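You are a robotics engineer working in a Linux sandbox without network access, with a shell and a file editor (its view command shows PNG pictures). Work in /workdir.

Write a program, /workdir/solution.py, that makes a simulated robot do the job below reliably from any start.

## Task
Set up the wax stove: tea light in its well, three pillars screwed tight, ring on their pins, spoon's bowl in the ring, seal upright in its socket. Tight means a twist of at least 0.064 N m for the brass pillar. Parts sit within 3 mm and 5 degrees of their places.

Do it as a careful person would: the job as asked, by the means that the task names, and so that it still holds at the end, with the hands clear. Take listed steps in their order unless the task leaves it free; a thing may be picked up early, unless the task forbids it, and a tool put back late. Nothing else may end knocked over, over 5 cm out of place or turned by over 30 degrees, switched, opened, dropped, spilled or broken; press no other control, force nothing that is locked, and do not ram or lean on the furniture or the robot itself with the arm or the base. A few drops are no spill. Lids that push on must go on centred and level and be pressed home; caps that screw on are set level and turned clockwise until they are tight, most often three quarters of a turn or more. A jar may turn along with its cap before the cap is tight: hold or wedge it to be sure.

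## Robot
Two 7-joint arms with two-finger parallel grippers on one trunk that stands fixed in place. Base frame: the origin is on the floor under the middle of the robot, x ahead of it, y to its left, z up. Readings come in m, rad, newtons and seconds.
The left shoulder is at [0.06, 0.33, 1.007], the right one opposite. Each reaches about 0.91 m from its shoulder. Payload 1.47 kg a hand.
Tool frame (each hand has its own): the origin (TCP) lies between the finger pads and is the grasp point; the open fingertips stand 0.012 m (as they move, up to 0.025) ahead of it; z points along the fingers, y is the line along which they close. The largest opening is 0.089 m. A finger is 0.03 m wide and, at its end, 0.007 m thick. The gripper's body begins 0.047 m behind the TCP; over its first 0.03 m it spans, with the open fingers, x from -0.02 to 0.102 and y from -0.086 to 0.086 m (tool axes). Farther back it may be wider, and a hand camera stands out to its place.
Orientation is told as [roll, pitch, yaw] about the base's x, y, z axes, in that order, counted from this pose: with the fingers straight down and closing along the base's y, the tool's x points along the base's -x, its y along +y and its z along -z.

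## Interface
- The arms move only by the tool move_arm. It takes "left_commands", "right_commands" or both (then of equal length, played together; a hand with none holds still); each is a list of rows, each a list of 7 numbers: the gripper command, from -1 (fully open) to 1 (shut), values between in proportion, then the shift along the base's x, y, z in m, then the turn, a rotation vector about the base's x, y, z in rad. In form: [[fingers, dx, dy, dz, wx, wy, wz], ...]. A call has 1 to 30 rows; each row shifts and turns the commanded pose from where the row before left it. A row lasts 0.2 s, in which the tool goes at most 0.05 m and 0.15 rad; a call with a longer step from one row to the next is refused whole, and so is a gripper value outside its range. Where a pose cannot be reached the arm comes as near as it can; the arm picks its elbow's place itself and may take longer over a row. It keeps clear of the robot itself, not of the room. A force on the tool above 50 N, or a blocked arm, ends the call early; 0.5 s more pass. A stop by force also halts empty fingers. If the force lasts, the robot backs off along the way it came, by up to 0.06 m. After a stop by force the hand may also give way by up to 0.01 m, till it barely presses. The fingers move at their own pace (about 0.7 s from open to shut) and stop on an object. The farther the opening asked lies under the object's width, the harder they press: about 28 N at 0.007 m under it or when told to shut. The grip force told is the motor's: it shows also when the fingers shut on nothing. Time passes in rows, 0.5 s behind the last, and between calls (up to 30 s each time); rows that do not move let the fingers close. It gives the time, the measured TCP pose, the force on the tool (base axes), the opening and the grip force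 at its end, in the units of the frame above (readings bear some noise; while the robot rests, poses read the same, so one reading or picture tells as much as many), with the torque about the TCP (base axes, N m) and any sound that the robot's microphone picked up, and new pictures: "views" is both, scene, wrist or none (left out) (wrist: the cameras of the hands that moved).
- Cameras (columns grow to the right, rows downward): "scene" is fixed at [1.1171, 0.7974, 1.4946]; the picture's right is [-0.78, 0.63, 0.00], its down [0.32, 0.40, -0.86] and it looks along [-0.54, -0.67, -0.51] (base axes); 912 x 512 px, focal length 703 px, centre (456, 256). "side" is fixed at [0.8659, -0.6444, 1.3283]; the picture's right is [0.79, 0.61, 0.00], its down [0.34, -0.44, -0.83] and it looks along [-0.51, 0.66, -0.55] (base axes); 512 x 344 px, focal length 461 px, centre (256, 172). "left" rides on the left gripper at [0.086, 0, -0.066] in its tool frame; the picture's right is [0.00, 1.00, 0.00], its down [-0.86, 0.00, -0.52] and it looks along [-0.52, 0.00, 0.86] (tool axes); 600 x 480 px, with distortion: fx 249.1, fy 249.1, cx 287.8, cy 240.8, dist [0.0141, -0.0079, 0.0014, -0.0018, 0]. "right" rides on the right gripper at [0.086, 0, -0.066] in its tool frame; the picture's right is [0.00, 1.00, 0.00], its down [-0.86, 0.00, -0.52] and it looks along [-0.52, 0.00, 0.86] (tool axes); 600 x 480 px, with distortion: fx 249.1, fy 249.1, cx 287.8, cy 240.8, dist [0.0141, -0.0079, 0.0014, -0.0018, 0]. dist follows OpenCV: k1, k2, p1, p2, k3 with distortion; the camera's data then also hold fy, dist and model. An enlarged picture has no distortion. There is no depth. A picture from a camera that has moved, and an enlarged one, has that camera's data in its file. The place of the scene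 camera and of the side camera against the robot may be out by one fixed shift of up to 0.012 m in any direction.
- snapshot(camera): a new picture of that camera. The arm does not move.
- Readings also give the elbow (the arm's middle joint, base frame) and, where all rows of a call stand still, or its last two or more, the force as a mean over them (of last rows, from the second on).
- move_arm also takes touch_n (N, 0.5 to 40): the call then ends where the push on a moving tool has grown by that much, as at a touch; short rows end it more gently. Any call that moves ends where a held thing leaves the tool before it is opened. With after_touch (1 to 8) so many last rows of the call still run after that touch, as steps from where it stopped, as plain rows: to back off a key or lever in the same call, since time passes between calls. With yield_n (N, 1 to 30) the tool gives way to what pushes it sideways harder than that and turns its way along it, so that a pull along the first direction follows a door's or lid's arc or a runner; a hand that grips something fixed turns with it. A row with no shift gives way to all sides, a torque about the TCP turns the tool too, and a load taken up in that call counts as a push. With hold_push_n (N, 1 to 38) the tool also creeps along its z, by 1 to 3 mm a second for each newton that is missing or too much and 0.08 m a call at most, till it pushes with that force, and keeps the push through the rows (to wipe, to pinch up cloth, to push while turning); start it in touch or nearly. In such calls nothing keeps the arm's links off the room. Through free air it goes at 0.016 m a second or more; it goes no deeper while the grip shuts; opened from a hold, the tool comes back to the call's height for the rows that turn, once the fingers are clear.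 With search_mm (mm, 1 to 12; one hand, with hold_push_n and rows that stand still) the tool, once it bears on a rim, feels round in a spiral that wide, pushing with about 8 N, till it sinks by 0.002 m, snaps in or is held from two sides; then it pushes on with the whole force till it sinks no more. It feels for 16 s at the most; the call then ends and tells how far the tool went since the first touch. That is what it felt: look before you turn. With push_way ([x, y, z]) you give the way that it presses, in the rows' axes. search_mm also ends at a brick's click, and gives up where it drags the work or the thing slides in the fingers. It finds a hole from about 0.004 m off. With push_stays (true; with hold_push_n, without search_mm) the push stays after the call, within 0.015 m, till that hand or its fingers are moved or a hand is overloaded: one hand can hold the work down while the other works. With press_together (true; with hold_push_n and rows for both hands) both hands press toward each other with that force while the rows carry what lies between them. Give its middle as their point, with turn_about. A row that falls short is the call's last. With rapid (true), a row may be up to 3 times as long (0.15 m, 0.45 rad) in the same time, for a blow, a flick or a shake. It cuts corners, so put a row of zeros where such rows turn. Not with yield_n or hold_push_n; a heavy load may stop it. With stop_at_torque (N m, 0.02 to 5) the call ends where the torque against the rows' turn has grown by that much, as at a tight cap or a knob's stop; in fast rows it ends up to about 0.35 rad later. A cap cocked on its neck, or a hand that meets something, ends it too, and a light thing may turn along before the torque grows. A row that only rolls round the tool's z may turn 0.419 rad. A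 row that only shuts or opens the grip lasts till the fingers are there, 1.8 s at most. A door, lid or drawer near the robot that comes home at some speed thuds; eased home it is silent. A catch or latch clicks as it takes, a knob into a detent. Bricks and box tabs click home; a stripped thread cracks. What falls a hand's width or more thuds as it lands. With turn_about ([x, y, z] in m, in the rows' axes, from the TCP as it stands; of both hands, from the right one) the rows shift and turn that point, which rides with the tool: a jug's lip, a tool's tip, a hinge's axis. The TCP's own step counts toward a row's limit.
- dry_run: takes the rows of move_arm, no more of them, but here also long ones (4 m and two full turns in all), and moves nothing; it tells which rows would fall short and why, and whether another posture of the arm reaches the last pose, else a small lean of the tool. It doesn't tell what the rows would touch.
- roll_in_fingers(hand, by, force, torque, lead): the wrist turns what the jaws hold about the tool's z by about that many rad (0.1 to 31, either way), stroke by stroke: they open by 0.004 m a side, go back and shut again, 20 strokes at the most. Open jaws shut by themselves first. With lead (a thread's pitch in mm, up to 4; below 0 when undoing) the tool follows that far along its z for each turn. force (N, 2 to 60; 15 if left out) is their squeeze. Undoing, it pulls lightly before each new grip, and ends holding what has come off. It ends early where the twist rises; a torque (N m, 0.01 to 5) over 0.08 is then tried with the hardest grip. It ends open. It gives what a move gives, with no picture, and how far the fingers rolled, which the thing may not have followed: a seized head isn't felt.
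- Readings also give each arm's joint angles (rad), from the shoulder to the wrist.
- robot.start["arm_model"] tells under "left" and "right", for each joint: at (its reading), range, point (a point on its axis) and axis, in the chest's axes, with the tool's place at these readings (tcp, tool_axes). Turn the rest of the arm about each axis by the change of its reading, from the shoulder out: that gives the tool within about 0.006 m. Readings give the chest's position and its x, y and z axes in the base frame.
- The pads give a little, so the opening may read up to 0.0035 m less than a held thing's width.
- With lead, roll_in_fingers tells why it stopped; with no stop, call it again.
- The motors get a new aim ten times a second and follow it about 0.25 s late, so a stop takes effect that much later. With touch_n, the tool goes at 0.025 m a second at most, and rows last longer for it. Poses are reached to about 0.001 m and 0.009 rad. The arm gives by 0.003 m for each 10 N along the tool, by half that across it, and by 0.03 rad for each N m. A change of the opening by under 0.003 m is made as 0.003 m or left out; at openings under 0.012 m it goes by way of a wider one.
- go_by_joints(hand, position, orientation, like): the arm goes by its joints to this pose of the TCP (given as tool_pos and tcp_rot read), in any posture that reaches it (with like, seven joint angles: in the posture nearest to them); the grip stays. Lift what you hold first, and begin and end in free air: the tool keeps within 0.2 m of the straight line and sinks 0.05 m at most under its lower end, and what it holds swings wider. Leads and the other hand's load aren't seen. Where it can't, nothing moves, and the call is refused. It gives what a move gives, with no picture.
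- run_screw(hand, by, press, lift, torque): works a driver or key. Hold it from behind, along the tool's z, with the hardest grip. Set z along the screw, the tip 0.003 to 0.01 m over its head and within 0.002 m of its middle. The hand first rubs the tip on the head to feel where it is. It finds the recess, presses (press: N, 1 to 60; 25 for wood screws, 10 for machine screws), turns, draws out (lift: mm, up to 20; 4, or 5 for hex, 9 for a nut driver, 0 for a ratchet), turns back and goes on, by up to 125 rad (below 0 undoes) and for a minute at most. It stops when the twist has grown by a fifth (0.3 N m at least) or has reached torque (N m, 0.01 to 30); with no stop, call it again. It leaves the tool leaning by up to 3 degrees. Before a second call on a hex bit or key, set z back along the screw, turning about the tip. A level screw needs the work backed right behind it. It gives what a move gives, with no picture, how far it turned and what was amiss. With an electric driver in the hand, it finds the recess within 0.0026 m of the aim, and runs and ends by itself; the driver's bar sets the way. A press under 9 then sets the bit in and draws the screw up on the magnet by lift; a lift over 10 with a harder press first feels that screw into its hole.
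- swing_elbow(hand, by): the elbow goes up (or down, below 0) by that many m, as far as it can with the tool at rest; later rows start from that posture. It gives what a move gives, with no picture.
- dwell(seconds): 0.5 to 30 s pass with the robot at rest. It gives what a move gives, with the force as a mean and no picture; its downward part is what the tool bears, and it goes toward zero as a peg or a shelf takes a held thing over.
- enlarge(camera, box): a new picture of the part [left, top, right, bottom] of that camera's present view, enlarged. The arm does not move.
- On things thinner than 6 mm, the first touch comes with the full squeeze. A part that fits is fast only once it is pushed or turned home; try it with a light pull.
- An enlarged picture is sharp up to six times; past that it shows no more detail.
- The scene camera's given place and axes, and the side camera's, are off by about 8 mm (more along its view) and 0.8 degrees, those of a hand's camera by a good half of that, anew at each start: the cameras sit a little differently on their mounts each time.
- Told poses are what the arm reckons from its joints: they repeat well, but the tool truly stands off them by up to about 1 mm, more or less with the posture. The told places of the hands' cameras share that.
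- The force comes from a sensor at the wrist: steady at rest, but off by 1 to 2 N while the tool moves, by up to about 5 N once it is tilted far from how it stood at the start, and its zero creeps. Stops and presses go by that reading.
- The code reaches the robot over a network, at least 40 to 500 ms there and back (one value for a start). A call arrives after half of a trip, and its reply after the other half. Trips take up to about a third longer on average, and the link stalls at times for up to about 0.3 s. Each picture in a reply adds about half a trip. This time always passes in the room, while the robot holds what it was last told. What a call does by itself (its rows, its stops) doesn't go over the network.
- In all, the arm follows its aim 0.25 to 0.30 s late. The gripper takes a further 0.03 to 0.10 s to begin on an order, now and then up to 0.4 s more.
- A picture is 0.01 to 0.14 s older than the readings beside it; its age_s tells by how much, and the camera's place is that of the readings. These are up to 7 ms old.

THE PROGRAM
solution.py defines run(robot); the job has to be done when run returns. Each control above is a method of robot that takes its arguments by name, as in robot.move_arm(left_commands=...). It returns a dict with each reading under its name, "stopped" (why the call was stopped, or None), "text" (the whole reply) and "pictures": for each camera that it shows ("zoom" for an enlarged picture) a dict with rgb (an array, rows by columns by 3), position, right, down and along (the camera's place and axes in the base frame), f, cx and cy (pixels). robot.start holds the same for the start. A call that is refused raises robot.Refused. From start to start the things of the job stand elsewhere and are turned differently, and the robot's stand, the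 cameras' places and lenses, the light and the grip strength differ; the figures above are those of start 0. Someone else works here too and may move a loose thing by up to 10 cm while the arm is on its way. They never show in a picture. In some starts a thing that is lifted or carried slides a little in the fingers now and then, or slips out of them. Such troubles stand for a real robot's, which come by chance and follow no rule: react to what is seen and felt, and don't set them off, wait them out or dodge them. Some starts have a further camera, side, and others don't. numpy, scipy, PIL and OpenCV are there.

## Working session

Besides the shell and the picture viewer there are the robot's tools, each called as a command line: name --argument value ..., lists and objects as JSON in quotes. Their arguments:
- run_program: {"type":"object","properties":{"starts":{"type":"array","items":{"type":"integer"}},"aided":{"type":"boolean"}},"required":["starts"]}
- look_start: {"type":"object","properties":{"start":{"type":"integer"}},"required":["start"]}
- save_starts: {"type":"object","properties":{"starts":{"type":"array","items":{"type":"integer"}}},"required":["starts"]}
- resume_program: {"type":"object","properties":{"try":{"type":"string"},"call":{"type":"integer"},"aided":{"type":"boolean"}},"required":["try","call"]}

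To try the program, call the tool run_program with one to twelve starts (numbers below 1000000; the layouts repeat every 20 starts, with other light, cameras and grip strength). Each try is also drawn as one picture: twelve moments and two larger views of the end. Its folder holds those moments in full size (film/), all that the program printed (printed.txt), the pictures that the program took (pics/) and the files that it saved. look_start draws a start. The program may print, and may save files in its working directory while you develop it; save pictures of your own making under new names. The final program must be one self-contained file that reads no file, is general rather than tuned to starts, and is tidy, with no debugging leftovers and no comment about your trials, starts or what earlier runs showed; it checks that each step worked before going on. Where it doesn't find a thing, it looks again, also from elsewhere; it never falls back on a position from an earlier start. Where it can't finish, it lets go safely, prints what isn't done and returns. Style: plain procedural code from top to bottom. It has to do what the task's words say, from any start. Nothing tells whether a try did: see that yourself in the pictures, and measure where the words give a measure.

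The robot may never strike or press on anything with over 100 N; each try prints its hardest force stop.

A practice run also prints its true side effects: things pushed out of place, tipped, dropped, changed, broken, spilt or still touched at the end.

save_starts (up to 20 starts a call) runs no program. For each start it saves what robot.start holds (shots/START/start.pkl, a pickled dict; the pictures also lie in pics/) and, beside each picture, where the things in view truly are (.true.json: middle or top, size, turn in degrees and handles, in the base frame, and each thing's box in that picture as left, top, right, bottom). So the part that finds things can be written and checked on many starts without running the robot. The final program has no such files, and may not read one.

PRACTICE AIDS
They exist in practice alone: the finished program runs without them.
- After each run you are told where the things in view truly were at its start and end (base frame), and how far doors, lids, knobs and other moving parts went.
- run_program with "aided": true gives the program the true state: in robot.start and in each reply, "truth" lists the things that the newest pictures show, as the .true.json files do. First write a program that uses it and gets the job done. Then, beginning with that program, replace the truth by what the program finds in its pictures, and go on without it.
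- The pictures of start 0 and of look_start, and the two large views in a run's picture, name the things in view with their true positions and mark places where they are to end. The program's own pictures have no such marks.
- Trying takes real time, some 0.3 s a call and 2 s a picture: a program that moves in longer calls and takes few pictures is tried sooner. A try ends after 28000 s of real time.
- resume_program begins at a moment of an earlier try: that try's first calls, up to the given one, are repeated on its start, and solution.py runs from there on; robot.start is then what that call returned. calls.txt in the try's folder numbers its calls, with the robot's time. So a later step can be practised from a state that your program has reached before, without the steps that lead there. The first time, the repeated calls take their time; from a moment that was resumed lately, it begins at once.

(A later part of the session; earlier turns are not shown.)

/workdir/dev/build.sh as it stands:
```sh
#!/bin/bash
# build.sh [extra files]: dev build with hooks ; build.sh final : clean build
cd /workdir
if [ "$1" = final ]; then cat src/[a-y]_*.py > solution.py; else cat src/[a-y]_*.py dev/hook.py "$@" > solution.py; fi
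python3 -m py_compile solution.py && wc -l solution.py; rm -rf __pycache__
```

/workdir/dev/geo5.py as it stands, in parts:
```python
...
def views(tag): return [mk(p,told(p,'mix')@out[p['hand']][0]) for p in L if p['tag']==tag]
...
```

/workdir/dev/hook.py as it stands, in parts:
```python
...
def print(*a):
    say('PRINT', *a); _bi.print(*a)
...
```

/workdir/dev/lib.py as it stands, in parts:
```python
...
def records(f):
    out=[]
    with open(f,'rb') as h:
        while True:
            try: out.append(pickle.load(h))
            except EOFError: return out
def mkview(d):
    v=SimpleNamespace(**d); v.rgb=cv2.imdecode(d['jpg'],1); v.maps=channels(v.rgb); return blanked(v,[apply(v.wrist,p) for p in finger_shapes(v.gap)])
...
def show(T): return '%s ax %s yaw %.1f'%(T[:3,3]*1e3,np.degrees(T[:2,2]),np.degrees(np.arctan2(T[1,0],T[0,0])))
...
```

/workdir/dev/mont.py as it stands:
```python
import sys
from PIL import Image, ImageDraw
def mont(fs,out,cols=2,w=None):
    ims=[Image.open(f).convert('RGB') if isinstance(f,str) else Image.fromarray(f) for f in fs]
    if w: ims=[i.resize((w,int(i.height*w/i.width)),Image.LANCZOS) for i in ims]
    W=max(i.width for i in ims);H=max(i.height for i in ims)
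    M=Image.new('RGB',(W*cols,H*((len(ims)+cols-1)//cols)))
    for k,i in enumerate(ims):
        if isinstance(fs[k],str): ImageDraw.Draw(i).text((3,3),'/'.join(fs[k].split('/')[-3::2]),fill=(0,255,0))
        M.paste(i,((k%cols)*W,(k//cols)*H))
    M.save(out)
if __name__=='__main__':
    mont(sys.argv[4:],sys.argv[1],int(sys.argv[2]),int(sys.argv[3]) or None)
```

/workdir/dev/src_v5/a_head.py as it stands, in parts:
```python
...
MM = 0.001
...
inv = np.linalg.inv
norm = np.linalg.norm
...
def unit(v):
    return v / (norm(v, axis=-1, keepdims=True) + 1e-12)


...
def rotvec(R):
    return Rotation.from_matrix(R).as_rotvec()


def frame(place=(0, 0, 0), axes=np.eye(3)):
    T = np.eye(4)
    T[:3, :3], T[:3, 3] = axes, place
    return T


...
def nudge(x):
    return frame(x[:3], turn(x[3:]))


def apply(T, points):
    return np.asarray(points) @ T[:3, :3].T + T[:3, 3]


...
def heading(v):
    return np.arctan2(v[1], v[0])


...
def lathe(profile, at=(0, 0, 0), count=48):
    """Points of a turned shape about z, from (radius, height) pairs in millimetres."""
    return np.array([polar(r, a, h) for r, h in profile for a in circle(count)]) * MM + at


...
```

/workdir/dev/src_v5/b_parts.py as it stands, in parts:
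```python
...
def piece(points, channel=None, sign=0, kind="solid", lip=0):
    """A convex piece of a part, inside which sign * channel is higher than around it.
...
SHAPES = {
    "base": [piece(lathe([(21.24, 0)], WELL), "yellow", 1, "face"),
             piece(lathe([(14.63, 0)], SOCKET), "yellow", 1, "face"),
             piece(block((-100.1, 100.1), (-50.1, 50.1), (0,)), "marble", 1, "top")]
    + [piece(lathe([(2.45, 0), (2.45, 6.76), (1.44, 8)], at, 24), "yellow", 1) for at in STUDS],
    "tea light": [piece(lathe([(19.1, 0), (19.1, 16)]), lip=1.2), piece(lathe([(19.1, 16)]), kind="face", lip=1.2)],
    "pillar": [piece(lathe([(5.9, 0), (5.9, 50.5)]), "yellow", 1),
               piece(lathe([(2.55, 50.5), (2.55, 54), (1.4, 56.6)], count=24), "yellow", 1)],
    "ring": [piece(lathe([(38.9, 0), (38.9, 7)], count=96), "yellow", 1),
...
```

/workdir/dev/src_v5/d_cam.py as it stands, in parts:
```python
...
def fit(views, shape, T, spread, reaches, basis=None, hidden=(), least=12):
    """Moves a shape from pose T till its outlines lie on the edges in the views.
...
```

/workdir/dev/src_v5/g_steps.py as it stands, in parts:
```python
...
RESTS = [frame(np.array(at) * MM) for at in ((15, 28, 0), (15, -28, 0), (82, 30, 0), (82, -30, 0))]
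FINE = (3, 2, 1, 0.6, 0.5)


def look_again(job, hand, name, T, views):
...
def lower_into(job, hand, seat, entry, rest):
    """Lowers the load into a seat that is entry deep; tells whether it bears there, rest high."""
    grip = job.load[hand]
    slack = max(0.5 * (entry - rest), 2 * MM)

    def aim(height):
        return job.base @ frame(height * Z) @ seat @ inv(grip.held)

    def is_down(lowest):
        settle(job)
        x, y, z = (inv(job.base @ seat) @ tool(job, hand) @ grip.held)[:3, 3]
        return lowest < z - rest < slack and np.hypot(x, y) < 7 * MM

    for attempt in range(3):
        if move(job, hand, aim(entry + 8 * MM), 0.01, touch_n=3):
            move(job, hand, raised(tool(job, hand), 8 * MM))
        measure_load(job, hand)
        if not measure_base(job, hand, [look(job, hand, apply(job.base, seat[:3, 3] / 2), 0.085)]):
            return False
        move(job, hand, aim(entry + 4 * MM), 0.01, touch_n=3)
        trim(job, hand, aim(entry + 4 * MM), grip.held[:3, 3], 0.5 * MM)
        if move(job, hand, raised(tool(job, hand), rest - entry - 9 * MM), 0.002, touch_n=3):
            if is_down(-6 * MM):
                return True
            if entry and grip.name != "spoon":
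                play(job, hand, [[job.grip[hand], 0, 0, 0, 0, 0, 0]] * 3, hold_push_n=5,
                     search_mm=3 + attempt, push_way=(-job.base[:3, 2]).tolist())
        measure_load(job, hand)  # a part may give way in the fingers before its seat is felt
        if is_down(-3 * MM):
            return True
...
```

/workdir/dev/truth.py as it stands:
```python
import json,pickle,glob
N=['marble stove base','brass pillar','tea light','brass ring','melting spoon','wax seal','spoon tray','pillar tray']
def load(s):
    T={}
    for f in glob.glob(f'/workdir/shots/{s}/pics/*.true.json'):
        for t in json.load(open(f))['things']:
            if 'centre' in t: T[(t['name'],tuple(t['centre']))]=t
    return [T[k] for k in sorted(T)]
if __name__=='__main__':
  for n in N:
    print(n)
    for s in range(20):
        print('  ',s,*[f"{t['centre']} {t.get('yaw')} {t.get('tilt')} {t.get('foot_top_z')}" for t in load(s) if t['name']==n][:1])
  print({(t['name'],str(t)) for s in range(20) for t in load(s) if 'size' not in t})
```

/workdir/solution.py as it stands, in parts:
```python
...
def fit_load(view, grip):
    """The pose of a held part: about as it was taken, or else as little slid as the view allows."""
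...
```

View /tmp/o.png

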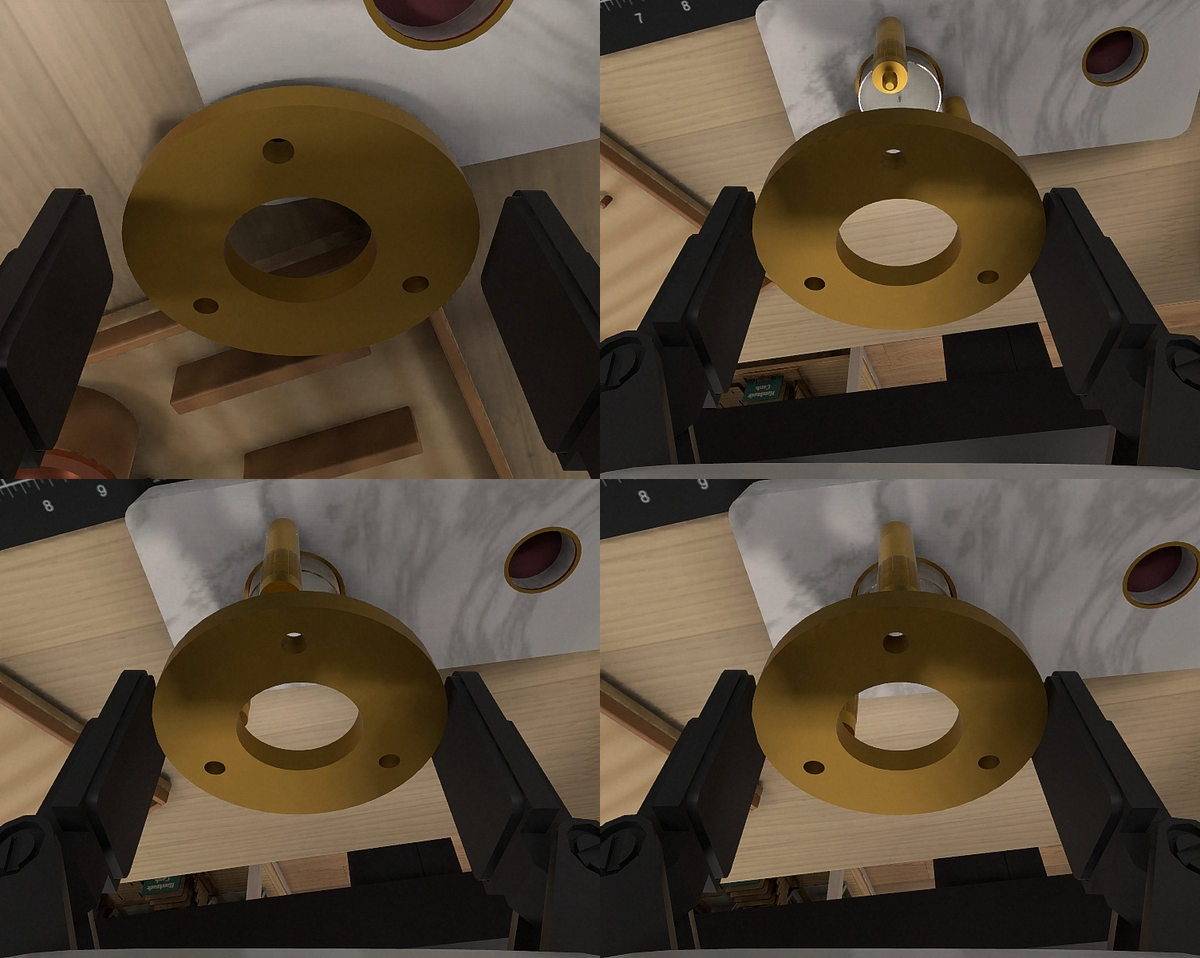

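```bash
cd /workdir; cat > /tmp/t.py <<'E'
exec(open('dev/lib.py').read())
import re,time
old=fit_load
def new(view, grip):
    across = view.wrist[:3, 1]
    level = unit(np.cross(Z, across))
    basis = frame(apply(view.wrist, grip.point), np.c_[level, across, np.cross(level, across)])
    spread = [0.0004, 0.0005, 0.004, 0.15 if grip.name == "spoon" else 0.01,
              0.02 if grip.name == "tea light" else 0.2, 0.1 if grip.name in ("ring", "spoon") else 0.01]
    turns = [a * Y for a in (0, -0.15, 0.15, -0.3, 0.3, -0.5, 0.5)]
    if grip.name == "ring":
        turns[1:1] = [a * Z for a in (-0.1, 0.1, -0.2, 0.2)]
    before, best = inv(basis) @ view.wrist @ grip.taken, (0.3, view.wrist @ grip.held)
    for angle, shift in product(turns, (0, 3, 6, 9, 12, 15, 18, -3, -6)):
        if best[0] < 0.9 - norm(angle):
            guess = basis @ nudge(np.r_[shift * MM * Z, angle]) @ before
            T, matched = fit([view], SHAPES[grip.name], guess, spread, FINE, basis)
            slide = inv(basis) @ T @ inv(before)
            rating = matched - norm(rotvec(slide[:3, :3])) - 5 * norm(slide[:3, 3])
            if matched > 0.55 and rating > best[0]:
                best = rating, T
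    return best[1]
TN={'ring':'brass ring','spoon':'melting spoon'}
for run in sorted(glob.glob('runs/029*')):
    R={d['n']:d for d in records(run+'/views.pkl')}; F=records(run+'/fits.pkl'); name=None; out={}
    for l in open(run+'/dbg.txt'):
        m=re.search(r'PLAN (\w+)',l)
        if m: name=m[1]; g=None; cnt=0
        m=re.search(r'fit (ring|spoon) \[([\d, ]+)\]',l)
        if m and m[1]==name: last=[int(x) for x in m[2].split(',')]
        m=re.search(r'load \[(\d+)\]',l)
        if m and name in TN and cnt<2:
            cnt+=1
            if g is None:
                f=[f for f in F if f['views']==last and f['name']==name][-1]; held=inv(R[last[-1]]['wrist'])@f['T']
                pt=apply(held,[0,0,.0035]) if name=='ring' else np.array([0,0,apply(held,[.064,0,.003])[2]])
                held=frame(-pt[1]*Y)@held; pt[1]=0
                g=SimpleNamespace(name=name,held=held,taken=held,point=pt)
            v=mkview(R[int(m[1])]); t=[t for t in v.truth if t['name']==TN[name]][0]; o=[]
            for fn in (old,new):
                t0=time.time(); T=fn(v,g); per=120 if name=='ring' else 360
                o.append('%5.1f q%.2f (%.1fs)'%((np.degrees(heading(T[:3,0]))-t['yaw']+per/2)%per-per/2,fit([v],SHAPES[name],T,[1e-5]*6,(.5,))[1],time.time()-t0))
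            out.setdefault(name,[]).append(' > '.join(o))
    for n in out: print(run[9:],n,' | '.join(out[n]))
E
python3 /tmp/t.py
```

```text
start120 ring  -0.7 q0.87 (0.3s) >  -0.1 q0.88 (0.2s) |  -2.3 q0.73 (0.5s) >   0.1 q0.85 (0.3s)
start120 spoon  -0.6 q0.96 (0.0s) >  -0.5 q0.96 (0.0s) |  -0.6 q0.98 (0.1s) >  -0.6 q0.99 (0.0s)
start122 ring   0.5 q0.90 (0.3s) >   0.2 q0.91 (0.0s) |   0.4 q0.89 (0.3s) >   0.2 q0.87 (0.3s)
start122 spoon   0.0 q0.93 (0.4s) >  -0.3 q0.95 (0.4s) |  -0.1 q0.96 (0.4s) >  -0.2 q0.96 (0.4s)
start123 ring   0.1 q0.89 (0.3s) >  -0.0 q0.87 (0.3s) |   0.2 q0.85 (0.3s) >   0.1 q0.85 (0.3s)
start123 spoon   0.5 q0.98 (0.0s) >   0.5 q0.98 (0.0s) |   0.4 q0.95 (0.0s) >   0.5 q0.96 (0.1s)
start124 ring   0.1 q0.90 (0.2s) >   0.6 q0.91 (0.2s) |   0.1 q0.86 (0.3s) >   0.7 q0.89 (0.2s)
start124 spoon  -5.6 q0.28 (1.6s) >   0.1 q0.91 (0.5s) |  -5.7 q0.24 (1.1s) >  -5.7 q0.24 (1.3s)
start125 ring   0.1 q0.86 (0.2s) >   0.1 q0.86 (0.2s) |   0.1 q0.87 (0.2s) >   0.2 q0.87 (0.2s)
start125 spoon  -1.9 q0.79 (0.6s) >  -0.2 q0.93 (0.2s) |  -2.6 q0.78 (0.6s) >  -0.9 q0.92 (0.2s)
start127 ring   0.5 q0.93 (0.0s) >   0.5 q0.93 (0.0s) |   0.6 q0.89 (0.2s) >   0.5 q0.88 (0.2s)
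start127 spoon   0.9 q0.93 (0.0s) >   0.4 q0.93 (0.0s) |   0.9 q0.88 (0.2s) >   0.4 q0.90 (0.2s)
start128 ring   0.4 q0.90 (0.2s) >   0.5 q0.90 (0.2s) |   0.3 q0.91 (0.0s) >   0.5 q0.91 (0.0s)
start128 spoon   0.3 q0.96 (0.0s) >   0.3 q0.96 (0.0s) |   0.2 q0.98 (0.0s) >   0.2 q0.98 (0.0s)
start129 ring   5.9 q0.73 (0.6s) >   0.1 q0.91 (0.1s) |   5.4 q0.73 (0.4s) >  -0.4 q0.90 (0.4s) |   0.6 q0.94 (0.0s) >   0.5 q0.92 (0.0s) |   0.7 q0.90 (0.1s) >   0.6 q0.90 (0.1s)
start129 spoon   0.3 q0.97 (0.0s) >   0.4 q0.97 (0.0s) |   0.2 q0.98 (0.0s) >   0.3 q0.98 (0.0s)
start131 ring  -0.2 q0.90 (0.1s) >  -0.1 q0.90 (0.1s) |  -0.2 q0.83 (0.2s) >  -0.1 q0.82 (0.1s)
start131 spoon   1.9 q0.35 (1.1s) >  -0.0 q0.95 (0.0s) |   1.3 q0.57 (0.9s) >  -0.6 q0.97 (0.0s)
start134 ring  -0.1 q0.84 (0.2s) >  -0.3 q0.85 (0.2s) |   0.4 q0.75 (0.5s) >   0.0 q0.75 (0.5s)
start134 spoon  -0.5 q0.99 (0.0s) >  -0.4 q0.99 (0.0s) |  -0.5 q0.99 (0.0s) >  -0.5 q0.99 (0.0s)
start137 ring   0.2 q0.95 (0.0s) >   0.1 q0.94 (0.0s) |  -0.3 q0.88 (0.2s) >  -0.4 q0.88 (0.2s)
start137 spoon  -0.3 q0.95 (0.0s) >   0.4 q0.92 (0.0s) |  -0.3 q0.96 (0.0s) >  -0.6 q0.96 (0.0s)
start139 ring  -0.3 q0.88 (0.2s) >  -0.5 q0.88 (0.2s) |   0.1 q0.80 (0.2s) >   0.1 q0.80 (0.2s)
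start139 spoon  -0.3 q0.98 (0.0s) >  -0.4 q0.99 (0.0s) |  -0.3 q0.98 (0.0s) >  -0.4 q0.99 (0.0s)
```

```bash
cd /workdir; grep "PLAN spoon" -A60 runs/029_start124/dbg.txt | grep "PLAN\|load\|fit spoon" | cut -c1-190 | head; python3 - <<'E'
def sub(f,a,b):
    s=open(f).read(); assert s.count(a)==1,(f,a,s.count(a)); open(f,'w').write(s.replace(a,b))
sub('src/g_steps.py','''    spread = [0.0004, 0.0005, 0.004, 0.15 if grip.name == "spoon" else 0.01,
              0.02 if grip.name == "tea light" else 0.2, 0.01]
    before, best = inv(basis) @ view.wrist @ grip.taken, (0.3, view.wrist @ grip.held)
    for angle, shift in product((0, -0.15, 0.15, -0.3, 0.3, -0.5, 0.5), (0, 3, 6, 9, 12, 15, 18, -3, -6)):
        if best[0] < 0.9 - abs(angle):
            guess = basis @ nudge(np.r_[shift * MM * Z, angle * Y]) @ before
''','''    spread = [0.0004, 0.0005, 0.004, 0.15 if grip.name == "spoon" else 0.01,
              0.02 if grip.name == "tea light" else 0.2, 0.1 if grip.name in FLAT else 0.01]
    angles = [a * Y for a in (0, -0.15, 0.15, -0.3, 0.3, -0.5, 0.5)]
    if grip.name in FLAT:
        angles += [a * Z for a in (-0.1, 0.1, -0.2, 0.2)]
    before, best = inv(basis) @ view.wrist @ grip.taken, (0.3, view.wrist @ grip.held)
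    for angle, shift in product(sorted(angles, key=norm), (0, 3, 6, 9, 12, 15, 18, -3, -6)):
        if best[0] < 0.9 - norm(angle):
            guess = basis @ nudge(np.r_[shift * MM * Z, angle]) @ before
''')
sub('src/g_steps.py','''FINE = (3, 2, 1, 0.6, 0.5)
''','''FINE = (3, 2, 1, 0.6, 0.5)
FLAT = ("ring", "spoon")  # these turn and tip easily in the fingers
''')
sub('src/g_steps.py','''rest - entry - 9 * MM), 0.002, touch_n=3):''','''rest - entry - 9 * MM), 0.002, touch_n=push):''')
sub('src/g_steps.py','''    slack = max(0.5 * (entry - rest), 2 * MM)
''','''    slack, push = max(0.5 * (entry - rest), 2 * MM), 5 if entry and grip.name not in FLAT else 3
''')
E
for r in runs/029*; do echo -n "${r:9} "; grep -h "PLAN" $r/dbg.txt | awk '{for(i=1;i<=NF;i++){if($i=="cost")c=$(i+1); if($i=="open")o=$(i+1)}; printf "%s:%s/%s ", substr($3,1,4),c,o}'; echo; done;  grep -h "load \[" runs/029*/dbg.txt | sed 's/.*ERR \[//; s/\].*//' | awk '{x=sqrt($1*$1+$2*$2); if(x>1.5||$3>2||$3<-2) n++; t++} END{print n,t}'; grep -H "load \[" runs/029*/dbg.txt | awk '{for(i=1;i<=NF;i++) if($i=="max" && $(i+1)<0.6) print}' | cut -c6-200
```

```text
 854.9 PLAN spoon right 1.2s cost 8.3 open 56 held [ 5.  -0.  20.5] ax [0. 0.] yaw 20.0 seat [-42.    0.   57.5] ax [0. 0.] yaw 160.2 lean 0.09 tw 5.08 st 0.420 lean 0.00 tw 2.28 st 0.623
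 870.2    fit spoon [348] [500.8 -68.9 771.8] ax [-1.3 -5.6] yaw -100.0 q 0.94 moved [-0.3 -0.4  0.1] ERR [-0.5 -0.4 -1.2] t5
 870.2    fit spoon [340, 343, 348] [501.  -68.7 771.6] ax [-1.9 -4.9] yaw -100.0 q 0.91 moved [-0.2 -0.2 -0.1] ERR [-0.3 -0.3 -1. ] t5
 883.7    fit spoon [356] [501.3 -68.9 771.7] ax [-1.3 -5.3] yaw -100.1 q 0.91 moved [ 0.3 -0.2  0.1] ERR [-0.1 -0.4 -1.1] t5
 883.7    fit spoon [340, 343, 348, 356] [501.1 -68.7 771.6] ax [-1.7 -5. ] yaw -100.0 q 0.90 moved [ 0.1 -0.  -0.1] ERR [-0.2 -0.2 -1.1] t5
 898.4    load [363] [ 4.6  0.  19.9] ax [-0.4 -0.3] yaw 20.0 moved [-0. -0.  0.] q 0.44 max 0.56 n 63  ERR [ 4.5 -1.2  1.2] t4
 905.0    load [367] [ 4.6  0.  19.9] ax [-0.4 -0.3] yaw 20.0 moved [0. 0. 0.] q 0.44 max 0.56 n 63  ERR [ 4.4 -2.2  1.1] t5
 929.3    fit spoon [378, 381] [610.4  94.  838.4] ax [-0.1  1.3] yaw 69.0 q 0.72 moved [ 0.  -0.3 -0.7] ERR [ 2.7 -1.4 -1.2] t0
 939.7 PLAN seal right 0.5s cost 0.1 open 38 held [-0.   0.  77.9] ax [ 0. -0.] yaw 0.2 seat [ 58.   0. -10.] ax [0. 0.] yaw 130.0 lean 0.00 tw 3.23 st 0.431 lean 0.00 tw 3.04 st 0.564
 965.9    load [403] [ 1.1 -0.5 78.2] ax [-0.4  0.4] yaw 2.4 moved [ 0.2 -0.3 -0.1] q 0.96 max 0.96 n 1  ERR [-0.  -0.1  1.1] t1
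start120 tea:0.9/52 pill:0.3/26 pill:0.1/26 pill:3.1/26 ring:5.5/89 spoo:0.9/26 seal:0.1/38 
start122 tea:2.3/52 pill:0.3/26 pill:0.3/26 pill:0.1/26 ring:4.8/89 spoo:5.9/17 seal:0.1/38 
start123 tea:0.7/52 pill:0.3/26 pill:0.3/26 pill:0.1/26 ring:2.9/89 ring:0.9/89 spoo:0.3/26 seal:0.1/38 
start124 tea:0.9/47 pill:0.3/26 pill:0.3/26 pill:0.1/26 pill:0.3/26 ring:5.5/89 ring:1.5/89 spoo:8.3/56 seal:0.1/38 
start125 tea:0.4/52 pill:0.3/26 pill:0.3/26 pill:0.1/26 ring:2.4/89 spoo:3.3/26 seal:0.1/38 
start127 tea:3.0/52 pill:0.3/26 pill:0.3/26 pill:0.1/26 ring:6.8/89 spoo:6.4/21 seal:0.1/38 
start128 tea:2.3/52 tea:0.7/47 pill:0.3/26 pill:0.3/26 pill:0.1/26 ring:1.5/89 spoo:2.4/26 seal:0.1/38 
start129 tea:0.3/52 pill:0.3/26 pill:0.3/26 pill:0.1/26 ring:3.3/89 ring:2.0/89 ring:2.5/89 ring:2.3/89 spoo:0.3/26 seal:0.1/38 
start131 tea:0.5/52 pill:0.3/26 pill:0.3/26 pill:0.1/26 ring:3.7/89 spoo:5.7/26 seal:0.1/38 
start134 tea:1.0/52 pill:0.3/26 pill:0.3/26 pill:0.1/26 ring:3.5/89 spoo:2.7/26 seal:0.1/38 
start137 tea:1.1/52 pill:0.3/26 pill:0.3/26 pill:0.1/26 ring:4.7/89 spoo:0.6/26 seal:0.1/38 
start139 tea:0.5/52 tea:0.4/52 pill:0.3/26 pill:0.3/26 pill:0.1/26 ring:5.2/89 spoo:4.2/26 seal:0.1/38 
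5 191
029_start120/dbg.txt: 163.2    load [82] [ 6.2 -0.5 31.8] ax [4. 2.] yaw -88.9 moved [ 0. -0.  0.] q 0.47 max 0.51 n 63  ERR [0.6 0.4 1.1] t1
029_start124/dbg.txt: 898.4    load [363] [ 4.6  0.  19.9] ax [-0.4 -0.3] yaw 20.0 moved [-0. -0.  0.] q 0.44 max 0.56 n 63  ERR [ 4.5 -1.2  1.2] t4
029_start124/dbg.txt: 905.0    load [367] [ 4.6  0.  19.9] ax [-0.4 -0.3] yaw 20.0 moved [0. 0. 0.] q 0.44 max 0.56 n 63  ERR [ 4.4 -2.2  1.1] t5
029_start127/dbg.txt: 153.2    load [76] [ 8.7 -0.1 33. ] ax [-3.3  0.4] yaw 40.1 moved [-0.  0.  0.] q 0.53 max 0.55 n 63  ERR [-0.7 -0.5 -0.3] t0
029_start128/dbg.txt: 207.1    load [107] [ 6.3  0.2 31.2] ax [ 0.8 -0.1] yaw 38.7 moved [-0.1  0.1  0.1] q 0.58 max 0.59 n 45  ERR [-0.2  0.5  0.4] t0
```

```bash
cd /workdir; dev/build.sh final; cat > dev/unused.py <<'E'
import ast,re
s=open('/workdir/solution.py').read(); t=ast.parse(s)
loads={n.id for n in ast.walk(t) if isinstance(n,ast.Name) and isinstance(n.ctx,ast.Load)}
defs=set()
for n in t.body:
    if isinstance(n,(ast.FunctionDef,ast.ClassDef)): defs.add(n.name)
    if isinstance(n,ast.Assign): defs|={x.id for tt in n.targets for x in ast.walk(tt) if isinstance(x,ast.Name)}
    if isinstance(n,(ast.Import,ast.ImportFrom)): defs|={a.asname or a.name for a in n.names}
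print('unused',defs-loads-{'run'})
import builtins
for f in [n for n in t.body if isinstance(n,ast.FunctionDef)]:
    st={n.id for n in ast.walk(f) if isinstance(n,ast.Name) and isinstance(n.ctx,ast.Store)}|{a.arg for n in ast.walk(f) if isinstance(n,ast.arguments) for a in n.args+n.kwonlyargs+[x for x in (n.vararg,n.kwarg) if x]}|{n.name for n in ast.walk(f) if isinstance(n,(ast.FunctionDef,ast.ExceptHandler)) and n is not f}
    ld={n.id for n in ast.walk(f) if isinstance(n,ast.Name) and isinstance(n.ctx,ast.Load)}
    if st-ld-{'_'}: print(f.name,'unused local',st-ld-{'_'})
    if ld-st-defs-set(dir(builtins)): print(f.name,'UNDEFINED',ld-st-defs-set(dir(builtins)))
    if st&defs: print(f.name,'shadows',st&defs)
print('long lines',[(i+1,len(l)) for i,l in enumerate(s.split('\n')) if len(l)>115])
E
python3 dev/unused.py; cat > /tmp/t.py <<'E'
exec(open('dev/lib.py').read())
import time
run='runs/029_start124'; R={d['n']:d for d in records(run+'/views.pkl')}; F=records(run+'/fits.pkl')
f=[f for f in F if f['views']==[340,343,348,356]][-1]; held=inv(R[356]['wrist'])@f['T']; pt=apply(held,[0,0,.00085]); held=frame(-pt[1]*Y)@held; pt[1]=0
g=SimpleNamespace(name='spoon',held=held,taken=held,point=pt)
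for n in (363,367):
    v=mkview(R[n]); t=[t for t in v.truth if t['name']=='melting spoon'][0]; T=fit_load(v,g); print(show(T),t['yaw'],(apply(T,[.0425,0,-.0018])-t['centre'])*1e3,fit([v],SHAPES['spoon'],T,[1e-5]*6,(.5,))[1])
E
python3 /tmp/t.py
```

```text
1507 solution.py
unused set()
within_reach unused local {None}
long lines [(133, 116)]
[609.69  92.83 887.99] ax [-2.18  3.51] yaw 72.4 72.0 [ 0.6   0.18 -0.81] 0.9767441860465116
[610.49  93.88 859.99] ax [-2.51  3.9 ] yaw 72.3 72.0 [ 0.46 -0.8  -0.99] 0.9941176470588236
```

```bash
cd /workdir; python3 - <<'E'
def sub(f,a,b):
    s=open(f).read(); assert s.count(a)==1,(f,a,s.count(a)); open(f,'w').write(s.replace(a,b))
sub('src/b_parts.py','''    "tea light": [piece(lathe([(19.1, 0), (19.1, 16)]), lip=1.2), piece(lathe([(19.1, 16)]), kind="face", lip=1.2)],
''','''    "tea light": [piece(lathe([(19.1, 0), (19.1, 16)]), lip=1.2),
                  piece(lathe([(19.1, 16)]), kind="face", lip=1.2)],
''')
E
dev/build.sh final; python3 dev/unused.py; rm -rf dev/src_v6; cp -r src dev/src_v6
```

```text
1508 solution.py
unused set()
within_reach unused local {None}
long lines []
```

run_program --starts '[200,201,202,204,206,209,210,212,213,215,216,218]'

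```text
start 200: the program ran to its end; ended at 870 s after 401 calls; force stops 0; side effects: none; picture: runs/030_start200/film.png
truly, at the start (base frame, m): marble stove base middle [0.606, -0.042, 0.776], turned 142.0 degrees; tea light middle [0.587, 0.295, 0.767], turned -77.0 degrees; brass ring middle [0.537, -0.264, 0.783], turned -82.0 degrees; melting spoon middle [0.465, -0.301, 0.784], turned -82.0 degrees; wax seal middle [0.578, -0.333, 0.809], turned 131.0 degrees; brass pillar middle [0.563, 0.24, 0.796], turned -93.0 degrees; brass pillar middle [0.56, 0.185, 0.796], turned -93.0 degrees; brass pillar middle [0.557, 0.13, 0.796], turned -93.0 degrees; pillar tray middle [0.525, 0.187, 0.767], turned -93.0 degrees; spoon tray middle [0.514, -0.307, 0.772], turned -82.0 degrees; brush cap middle [0.7, -0.357, 0.768], turned 10.0 degrees; lemon pencil middle [0.788, 0.164, 0.769], turned -119.0 degrees; yellow pencil middle [0.795, 0.16, 0.769], turned -119.0 degrees; orange pencil middle [0.802, 0.155, 0.769], turned -119.0 degrees; scarlet pencil middle [0.809, 0.151, 0.769], turned -119.0 degrees; mixing saucer middle [0.725, -0.49, 0.768], turned -90.0 degrees
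truly, at the end (base frame, m): marble stove base middle [0.605, -0.043, 0.776], turned 142.0 degrees; tea light middle [0.638, -0.069, 0.787], turned -62.0 degrees; brass ring middle [0.638, -0.069, 0.837], turned 142.0 degrees; melting spoon middle [0.66, -0.104, 0.839], turned -58.0 degrees; wax seal middle [0.558, -0.007, 0.815], turned 176.0 degrees; brass pillar middle [0.666, -0.073, 0.812], turned -150.0 degrees; brass pillar middle [0.627, -0.042, 0.812], turned -50.0 degrees; brass pillar middle [0.62, -0.092, 0.811], turned -97.0 degrees; spoon tray middle [0.514, -0.307, 0.772], turned -82.0 degrees; pillar tray middle [0.525, 0.187, 0.767], turned -93.0 degrees
The wax stove is set up.

start 201: the program ran to its end; ended at 950 s after 376 calls; force stops 0; side effects: none; picture: runs/030_start201/film.png
truly, at the start (base frame, m): marble stove base middle [0.627, -0.05, 0.774], turned -47.0 degrees; tea light middle [0.541, 0.19, 0.768], turned 151.0 degrees; brass ring middle [0.669, -0.272, 0.783], turned -90.0 degrees; melting spoon middle [0.536, -0.35, 0.776], turned 136.0 degrees; wax seal middle [0.649, -0.358, 0.809], turned 141.0 degrees; brass pillar middle [0.694, 0.232, 0.796], turned -95.0 degrees; brass pillar middle [0.689, 0.177, 0.796], turned -95.0 degrees; brass pillar middle [0.685, 0.122, 0.796], turned -95.0 degrees; spoon tray middle [0.642, -0.312, 0.772], turned -90.0 degrees; chipboard gift tag middle [0.81, 0.585, 0.761], turned -82.0 degrees; blank white card middle [0.84, 0.715, 0.76], its own corners [[0.767, 0.765, 0.76], [0.773, 0.657, 0.76], [0.913, 0.665, 0.76], [0.907, 0.772, 0.76]], 100% lying open
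truly, at the end (base frame, m): marble stove base middle [0.626, -0.049, 0.774], turned -47.0 degrees; tea light middle [0.597, -0.019, 0.784], turned 136.0 degrees; brass ring middle [0.597, -0.018, 0.835], turned -47.0 degrees; melting spoon middle [0.564, 0.006, 0.837], turned 143.0 degrees; wax seal middle [0.666, -0.091, 0.813], turned 163.0 degrees; brass pillar middle [0.569, -0.011, 0.81], turned -120.0 degrees; brass pillar middle [0.604, -0.047, 0.81], turned -47.0 degrees; brass pillar middle [0.618, 0.001, 0.81], turned -101.0 degrees
The wax stove is set up.

start 202: the program ran to its end; ended at 776 s after 369 calls; force stops 0; side effects: none; picture: runs/030_start202/film.png
truly, at the start (base frame, m): marble stove base middle [0.46, 0.138, 0.774], turned 12.0 degrees; tea light middle [0.447, 0.309, 0.775], turned 156.0 degrees; brass ring middle [0.533, -0.048, 0.783], turned -93.0 degrees; melting spoon middle [0.425, -0.079, 0.783], turned 85.0 degrees; wax seal middle [0.562, -0.229, 0.801], turned 176.0 degrees; brass pillar middle [0.533, 0.41, 0.796], turned -104.0 degrees; brass pillar middle [0.52, 0.357, 0.796], turned -104.0 degrees; brass pillar middle [0.506, 0.304, 0.796], turned -104.0 degrees; pillar tray middle [0.486, 0.365, 0.767], turned -104.0 degrees; spoon tray middle [0.502, -0.087, 0.772], turned -93.0 degrees; brush cap middle [0.65, -0.207, 0.768], turned 10.0 degrees
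truly, at the end (base frame, m): marble stove base middle [0.459, 0.138, 0.774], turned 12.0 degrees; tea light middle [0.419, 0.129, 0.784], turned 129.0 degrees; brass ring middle [0.418, 0.129, 0.835], turned 12.0 degrees; melting spoon middle [0.376, 0.126, 0.837], turned -177.0 degrees; wax seal middle [0.516, 0.15, 0.813], turned -150.0 degrees; brass pillar middle [0.446, 0.12, 0.81], turned 166.0 degrees; brass pillar middle [0.412, 0.157, 0.81], turned 165.0 degrees; brass pillar middle [0.397, 0.109, 0.81], turned -123.0 degrees; pillar tray middle [0.485, 0.365, 0.767], turned -104.0 degrees
truly, parts that move: heat tool switch slides from 0 (shut) to 12 (open) mm: 0 at the start, 0 to 0 on the way, 0 at the end
The wax stove is set up.

start 204: the program ran to its end; ended at 754 s after 382 calls; force stops 0; side effects: none; picture: runs/030_start204/film.png
truly, at the start (base frame, m): marble stove base middle [0.609, 0.052, 0.774], turned -95.0 degrees; tea light middle [0.553, 0.387, 0.775], turned 42.0 degrees; brass ring middle [0.608, -0.144, 0.783], turned -92.0 degrees; melting spoon middle [0.494, -0.11, 0.767], turned -100.0 degrees; wax seal middle [0.558, -0.287, 0.801], turned 68.0 degrees; brass pillar middle [0.627, 0.369, 0.796], turned -108.0 degrees; brass pillar middle [0.61, 0.317, 0.796], turned -108.0 degrees; brass pillar middle [0.593, 0.265, 0.796], turned -108.0 degrees; spoon tray middle [0.578, -0.183, 0.772], turned -92.0 degrees; brush cap middle [0.75, -0.257, 0.768], turned 10.0 degrees; pillar tray middle [0.577, 0.328, 0.767], turned -108.0 degrees
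truly, at the end (base frame, m): marble stove base middle [0.609, 0.053, 0.774], turned -94.0 degrees; tea light middle [0.612, 0.094, 0.784], turned -143.0 degrees; brass ring middle [0.612, 0.095, 0.835], turned -95.0 degrees; melting spoon middle [0.63, 0.134, 0.837], turned 64.0 degrees; wax seal middle [0.604, -0.005, 0.813], turned 105.0 degrees; brass pillar middle [0.596, 0.071, 0.81], turned 162.0 degrees; brass pillar middle [0.641, 0.093, 0.81], turned -165.0 degrees; brass pillar middle [0.6, 0.121, 0.81], turned -114.0 degrees; pillar tray middle [0.576, 0.328, 0.767], turned -108.0 degrees
The wax stove is set up.

start 206: the program ran to its end; ended at 911 s after 431 calls; force stops 0; side effects: none; picture: runs/030_start206/film.png
truly, at the start (base frame, m): marble stove base middle [0.543, 0.142, 0.776], turned -8.0 degrees; tea light middle [0.468, 0.358, 0.775], turned 26.0 degrees; brass ring middle [0.519, -0.06, 0.783], turned -84.0 degrees; melting spoon middle [0.435, -0.182, 0.776], turned -18.0 degrees; wax seal middle [0.456, -0.104, 0.809], turned -73.0 degrees; brass pillar middle [0.503, 0.399, 0.796], turned -76.0 degrees; brass pillar middle [0.517, 0.346, 0.796], turned -76.0 degrees; brass pillar middle [0.53, 0.292, 0.796], turned -76.0 degrees; spoon tray middle [0.495, -0.103, 0.772], turned -84.0 degrees; pillar tray middle [0.483, 0.337, 0.767], turned -76.0 degrees; brush cap middle [0.65, -0.207, 0.768], turned 10.0 degrees
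truly, at the end (base frame, m): marble stove base middle [0.541, 0.142, 0.776], turned -8.0 degrees; tea light middle [0.499, 0.148, 0.785], turned 51.0 degrees; brass ring middle [0.498, 0.148, 0.836], turned -128.0 degrees; melting spoon middle [0.456, 0.147, 0.837], turned -178.0 degrees; wax seal middle [0.597, 0.134, 0.816], turned -36.0 degrees; brass pillar middle [0.472, 0.137, 0.81], turned -119.0 degrees; brass pillar middle [0.521, 0.13, 0.811], turned -33.0 degrees; brass pillar middle [0.502, 0.177, 0.811], turned -23.0 degrees; pillar tray middle [0.482, 0.337, 0.767], turned -76.0 degrees
Setback: the tea light left the fingers
Setback: the tea light is not where it was seen
The wax stove is set up.

start 209: the program ran to its end; ended at 772 s after 384 calls; force stops 0; side effects: none; picture: runs/030_start209/film.png
truly, at the start (base frame, m): marble stove base middle [0.613, -0.022, 0.776], turned -95.0 degrees; tea light middle [0.481, 0.248, 0.775], turned -55.0 degrees; brass ring middle [0.538, -0.198, 0.783], turned -86.0 degrees; melting spoon middle [0.464, -0.23, 0.784], turned -86.0 degrees; wax seal middle [0.634, -0.202, 0.801], turned -119.0 degrees; brass pillar middle [0.529, 0.315, 0.796], turned -64.0 degrees; brass pillar middle [0.553, 0.265, 0.796], turned -64.0 degrees; brass pillar middle [0.577, 0.216, 0.796], turned -64.0 degrees; spoon tray middle [0.513, -0.239, 0.772], turned -86.0 degrees; pillar tray middle [0.522, 0.25, 0.767], turned -64.0 degrees; brush cap middle [0.7, -0.307, 0.768], turned 10.0 degrees; water brush middle [0.762, -0.078, 0.769], turned -128.0 degrees; lemon pencil middle [0.788, 0.214, 0.769], turned -119.0 degrees; yellow pencil middle [0.795, 0.209, 0.769], turned -119.0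 degrees; orange pencil middle [0.802, 0.205, 0.769], turned -119.0 degrees
truly, at the end (base frame, m): marble stove base middle [0.609, -0.025, 0.775], turned -94.0 degrees; tea light middle [0.612, 0.017, 0.785], turned 20.0 degrees; brass ring middle [0.611, 0.017, 0.836], turned 146.0 degrees; melting spoon middle [0.598, 0.059, 0.838], turned 106.0 degrees; wax seal middle [0.604, -0.082, 0.814], turned -94.0 degrees; brass pillar middle [0.595, -0.007, 0.81], turned -67.0 degrees; brass pillar middle [0.641, 0.015, 0.811], turned -30.0 degrees; brass pillar middle [0.599, 0.043, 0.81], turned -30.0 degrees; pillar tray middle [0.522, 0.25, 0.767], turned -64.0 degrees; spoon tray middle [0.513, -0.239, 0.772], turned -86.0 degrees
The wax stove is set up.

start 210: the program ran to its end; ended at 753 s after 376 calls; force stops 0; side effects: none; picture: runs/030_start210/film.png
truly, at the start (base frame, m): marble stove base middle [0.481, 0.08, 0.774], turned -154.0 degrees; tea light middle [0.482, 0.38, 0.775], turned 52.0 degrees; brass ring middle [0.54, -0.076, 0.783], turned -89.0 degrees; melting spoon middle [0.464, -0.104, 0.784], turned -89.0 degrees; wax seal middle [0.478, -0.245, 0.801], turned 166.0 degrees; brass pillar middle [0.536, 0.4, 0.796], turned -96.0 degrees; brass pillar middle [0.53, 0.345, 0.796], turned -96.0 degrees; brass pillar middle [0.525, 0.29, 0.796], turned -96.0 degrees; spoon tray middle [0.512, -0.116, 0.772], turned -89.0 degrees; pillar tray middle [0.495, 0.349, 0.767], turned -96.0 degrees; brush cap middle [0.65, -0.207, 0.768], turned 10.0 degrees; water brush middle [0.712, 0.022, 0.769], turned -89.0 degrees; lemon pencil middle [0.738, 0.314, 0.769], turned -119.0 degrees; yellow pencil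 middle [0.745, 0.309, 0.769], turned -119.0 degrees
truly, at the end (base frame, m): marble stove base middle [0.48, 0.081, 0.774], turned -153.0 degrees; tea light middle [0.517, 0.1, 0.784], turned 40.0 degrees; brass ring middle [0.517, 0.099, 0.835], turned -34.0 degrees; melting spoon middle [0.56, 0.105, 0.837], turned 7.0 degrees; wax seal middle [0.428, 0.055, 0.813], turned -158.0 degrees; brass pillar middle [0.534, 0.124, 0.81], turned 166.0 degrees; brass pillar middle [0.489, 0.101, 0.81], turned -179.0 degrees; brass pillar middle [0.531, 0.074, 0.81], turned -100.0 degrees; pillar tray middle [0.495, 0.349, 0.767], turned -96.0 degrees
The wax stove is set up.

start 212: the program ran to its end; ended at 843 s after 369 calls; force stops 0; side effects: none; picture: runs/030_start212/film.png
truly, at the start (base frame, m): marble stove base middle [0.504, 0.04, 0.774], turned -73.0 degrees; tea light middle [0.508, 0.34, 0.775], turned 82.0 degrees; brass ring middle [0.527, -0.149, 0.783], turned -85.0 degrees; melting spoon middle [0.476, -0.277, 0.777], turned -48.0 degrees; wax seal middle [0.622, -0.141, 0.801], turned 123.0 degrees; brass pillar middle [0.574, 0.327, 0.796], turned -106.0 degrees; brass pillar middle [0.559, 0.274, 0.796], turned -106.0 degrees; brass pillar middle [0.544, 0.221, 0.796], turned -106.0 degrees; spoon tray middle [0.502, -0.191, 0.772], turned -85.0 degrees; pillar tray middle [0.525, 0.283, 0.767], turned -106.0 degrees; brush cap middle [0.7, -0.257, 0.768], turned 10.0 degrees; mixing saucer middle [0.725, -0.39, 0.768], turned -90.0 degrees; water brush middle [0.762, -0.028, 0.769], turned -89.0 degrees; lemon pencil middle [0.788, 0.264, 0.769], turned -119.0 degrees; yellow pencil middle [0.795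, 0.259, 0.769], turned -119.0 degrees; orange pencil middle [0.802, 0.255, 0.769], turned -119.0 degrees
truly, at the end (base frame, m): marble stove base middle [0.504, 0.041, 0.774], turned -73.0 degrees; tea light middle [0.492, 0.081, 0.784], turned 19.0 degrees; brass ring middle [0.492, 0.081, 0.835], turned 167.0 degrees; melting spoon middle [0.466, 0.116, 0.837], turned 127.0 degrees; wax seal middle [0.521, -0.015, 0.813], turned 133.0 degrees; brass pillar middle [0.485, 0.053, 0.81], turned 152.0 degrees; brass pillar middle [0.47, 0.101, 0.81], turned 161.0 degrees; brass pillar middle [0.519, 0.09, 0.81], turned -130.0 degrees; pillar tray middle [0.525, 0.283, 0.767], turned -106.0 degrees; spoon tray middle [0.502, -0.191, 0.772], turned -85.0 degrees
The wax stove is set up.

start 213: the program ran to its end; ended at 756 s after 377 calls; force stops 0; side effects: none; picture: runs/030_start213/film.png
truly, at the start (base frame, m): marble stove base middle [0.466, -0.102, 0.774], turned -165.0 degrees; tea light middle [0.41, 0.162, 0.775], turned 58.0 degrees; brass ring middle [0.517, -0.29, 0.783], turned -97.0 degrees; melting spoon middle [0.399, -0.337, 0.774], turned 121.0 degrees; wax seal middle [0.483, -0.36, 0.809], turned -77.0 degrees; brass pillar middle [0.492, 0.252, 0.796], turned -84.0 degrees; brass pillar middle [0.498, 0.198, 0.796], turned -84.0 degrees; brass pillar middle [0.504, 0.143, 0.796], turned -84.0 degrees; spoon tray middle [0.484, -0.326, 0.772], turned -97.0 degrees; pillar tray middle [0.463, 0.194, 0.767], turned -84.0 degrees; lemon pencil middle [0.738, 0.164, 0.769], turned -119.0 degrees; yellow pencil middle [0.745, 0.159, 0.769], turned -119.0 degrees; orange pencil middle [0.752, 0.155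, 0.769], turned -119.0 degrees; scarlet pencil middle [0.759, 0.151, 0.769], turned -119.0 degrees; cherry pencil middle [0.767, 0.147, 0.769], turned -119.0 degrees; magenta pencil middle [0.774, 0.143, 0.769], turned -119.0 degrees
truly, at the end (base frame, m): marble stove base middle [0.465, -0.102, 0.774], turned -165.0 degrees; tea light middle [0.506, -0.091, 0.784], turned -147.0 degrees; brass ring middle [0.506, -0.09, 0.835], turned -165.0 degrees; melting spoon middle [0.549, -0.094, 0.837], turned -5.0 degrees; wax seal middle [0.409, -0.117, 0.813], turned -55.0 degrees; brass pillar middle [0.526, -0.07, 0.81], turned -97.0 degrees; brass pillar middle [0.514, -0.119, 0.81], turned -45.0 degrees; brass pillar middle [0.478, -0.083, 0.81], turned -44.0 degrees; spoon tray middle [0.484, -0.326, 0.772], turned -97.0 degrees; pillar tray middle [0.463, 0.194, 0.767], turned -84.0 degrees
The wax stove is set up.

start 215: the program ran to its end; ended at 802 s after 366 calls; force stops 0; side effects: none; picture: runs/030_start215/film.png
truly, at the start (base frame, m): marble stove base middle [0.576, 0.12, 0.774], turned 136.0 degrees; tea light middle [0.512, 0.339, 0.775], turned -75.0 degrees; brass ring middle [0.608, -0.095, 0.783], turned -89.0 degrees; melting spoon middle [0.533, -0.124, 0.784], turned -89.0 degrees; wax seal middle [0.617, -0.189, 0.809], turned -89.0 degrees; brass pillar middle [0.579, 0.435, 0.796], turned -81.0 degrees; brass pillar middle [0.588, 0.38, 0.796], turned -81.0 degrees; brass pillar middle [0.597, 0.326, 0.796], turned -81.0 degrees; spoon tray middle [0.581, -0.135, 0.772], turned -89.0 degrees; pillar tray middle [0.553, 0.375, 0.767], turned -81.0 degrees; brush cap middle [0.75, -0.207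, 0.768], turned 10.0 degrees
truly, at the end (base frame, m): marble stove base middle [0.575, 0.12, 0.774], turned 136.0 degrees; tea light middle [0.606, 0.091, 0.784], turned 1.0 degrees; brass ring middle [0.605, 0.09, 0.835], turned 136.0 degrees; melting spoon middle [0.625, 0.053, 0.837], turned -63.0 degrees; wax seal middle [0.533, 0.161, 0.813], turned -54.0 degrees; brass pillar middle [0.585, 0.07, 0.81], turned -114.0 degrees; brass pillar middle [0.597, 0.119, 0.81], turned -36.0 degrees; brass pillar middle [0.633, 0.084, 0.81], turned -36.0 degrees; pillar tray middle [0.553, 0.375, 0.767], turned -81.0 degrees
The wax stove is set up.

start 216: the program ran to its end; ended at 840 s after 394 calls; force stops 0; side effects: none; picture: runs/030_start216/film.png
truly, at the start (base frame, m): marble stove base middle [0.473, 0.108, 0.774], turned -148.0 degrees; tea light middle [0.43, 0.346, 0.775], turned 52.0 degrees; brass ring middle [0.487, -0.085, 0.783], turned -101.0 degrees; melting spoon middle [0.407, -0.097, 0.784], turned -101.0 degrees; wax seal middle [0.395, -0.215, 0.801], turned 121.0 degrees; brass pillar middle [0.499, 0.413, 0.796], turned -99.0 degrees; brass pillar middle [0.491, 0.358, 0.796], turned -99.0 degrees; brass pillar middle [0.482, 0.304, 0.796], turned -99.0 degrees; spoon tray middle [0.452, -0.119, 0.772], turned -101.0 degrees; pillar tray middle [0.456, 0.364, 0.767], turned -99.0 degrees; brush cap middle [0.65, -0.207, 0.768], turned 10.0 degrees
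truly, at the end (base frame, m): marble stove base middle [0.473, 0.107, 0.774], turned -148.0 degrees; tea light middle [0.508, 0.13, 0.784], turned 95.0 degrees; brass ring middle [0.509, 0.129, 0.835], turned -28.0 degrees; melting spoon middle [0.55, 0.124, 0.837], turned -8.0 degrees; wax seal middle [0.423, 0.077, 0.813], turned 146.0 degrees; brass pillar middle [0.524, 0.105, 0.81], turned 167.0 degrees; brass pillar middle [0.479, 0.129, 0.81], turned 166.0 degrees; brass pillar middle [0.522, 0.155, 0.81], turned -91.0 degrees; pillar tray middle [0.455, 0.364, 0.767], turned -99.0 degrees
Setback: the pillar left the fingers
The wax stove is set up.

start 218: the program ran to its end; ended at 978 s after 408 calls; force stops 0; side effects: none; picture: runs/030_start218/film.png
truly, at the start (base frame, m): marble stove base middle [0.564, -0.068, 0.774], turned 24.0 degrees; tea light middle [0.571, 0.287, 0.767], turned 156.0 degrees; brass ring middle [0.617, -0.272, 0.783], turned -89.0 degrees; melting spoon middle [0.5, -0.387, 0.767], turned -78.0 degrees; wax seal middle [0.626, -0.367, 0.809], turned -89.0 degrees; brass pillar middle [0.629, 0.205, 0.796], turned -111.0 degrees; brass pillar middle [0.609, 0.153, 0.796], turned -111.0 degrees; brass pillar middle [0.59, 0.102, 0.796], turned -111.0 degrees; spoon tray middle [0.59, -0.313, 0.772], turned -89.0 degrees; pillar tray middle [0.577, 0.166, 0.767], turned -111.0 degrees; brush cap middle [0.75, -0.357, 0.768], turned 10.0 degrees
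truly, at the end (base frame, m): marble stove base middle [0.564, -0.067, 0.774], turned 24.0 degrees; tea light middle [0.526, -0.084, 0.784], turned -168.0 degrees; brass ring middle [0.525, -0.084, 0.835], turned -97.0 degrees; melting spoon middle [0.487, -0.1, 0.837], turned -157.0 degrees; wax seal middle [0.617, -0.044, 0.813], turned -63.0 degrees; brass pillar middle [0.508, -0.107, 0.81], turned 141.0 degrees; brass pillar middle [0.554, -0.087, 0.81], turned -147.0 degrees; brass pillar middle [0.514, -0.057, 0.81], turned -68.0 degrees; spoon tray middle [0.59, -0.313, 0.772], turned -89.0 degrees
Setback: the ring left the fingers
The wax stove is set up.
```

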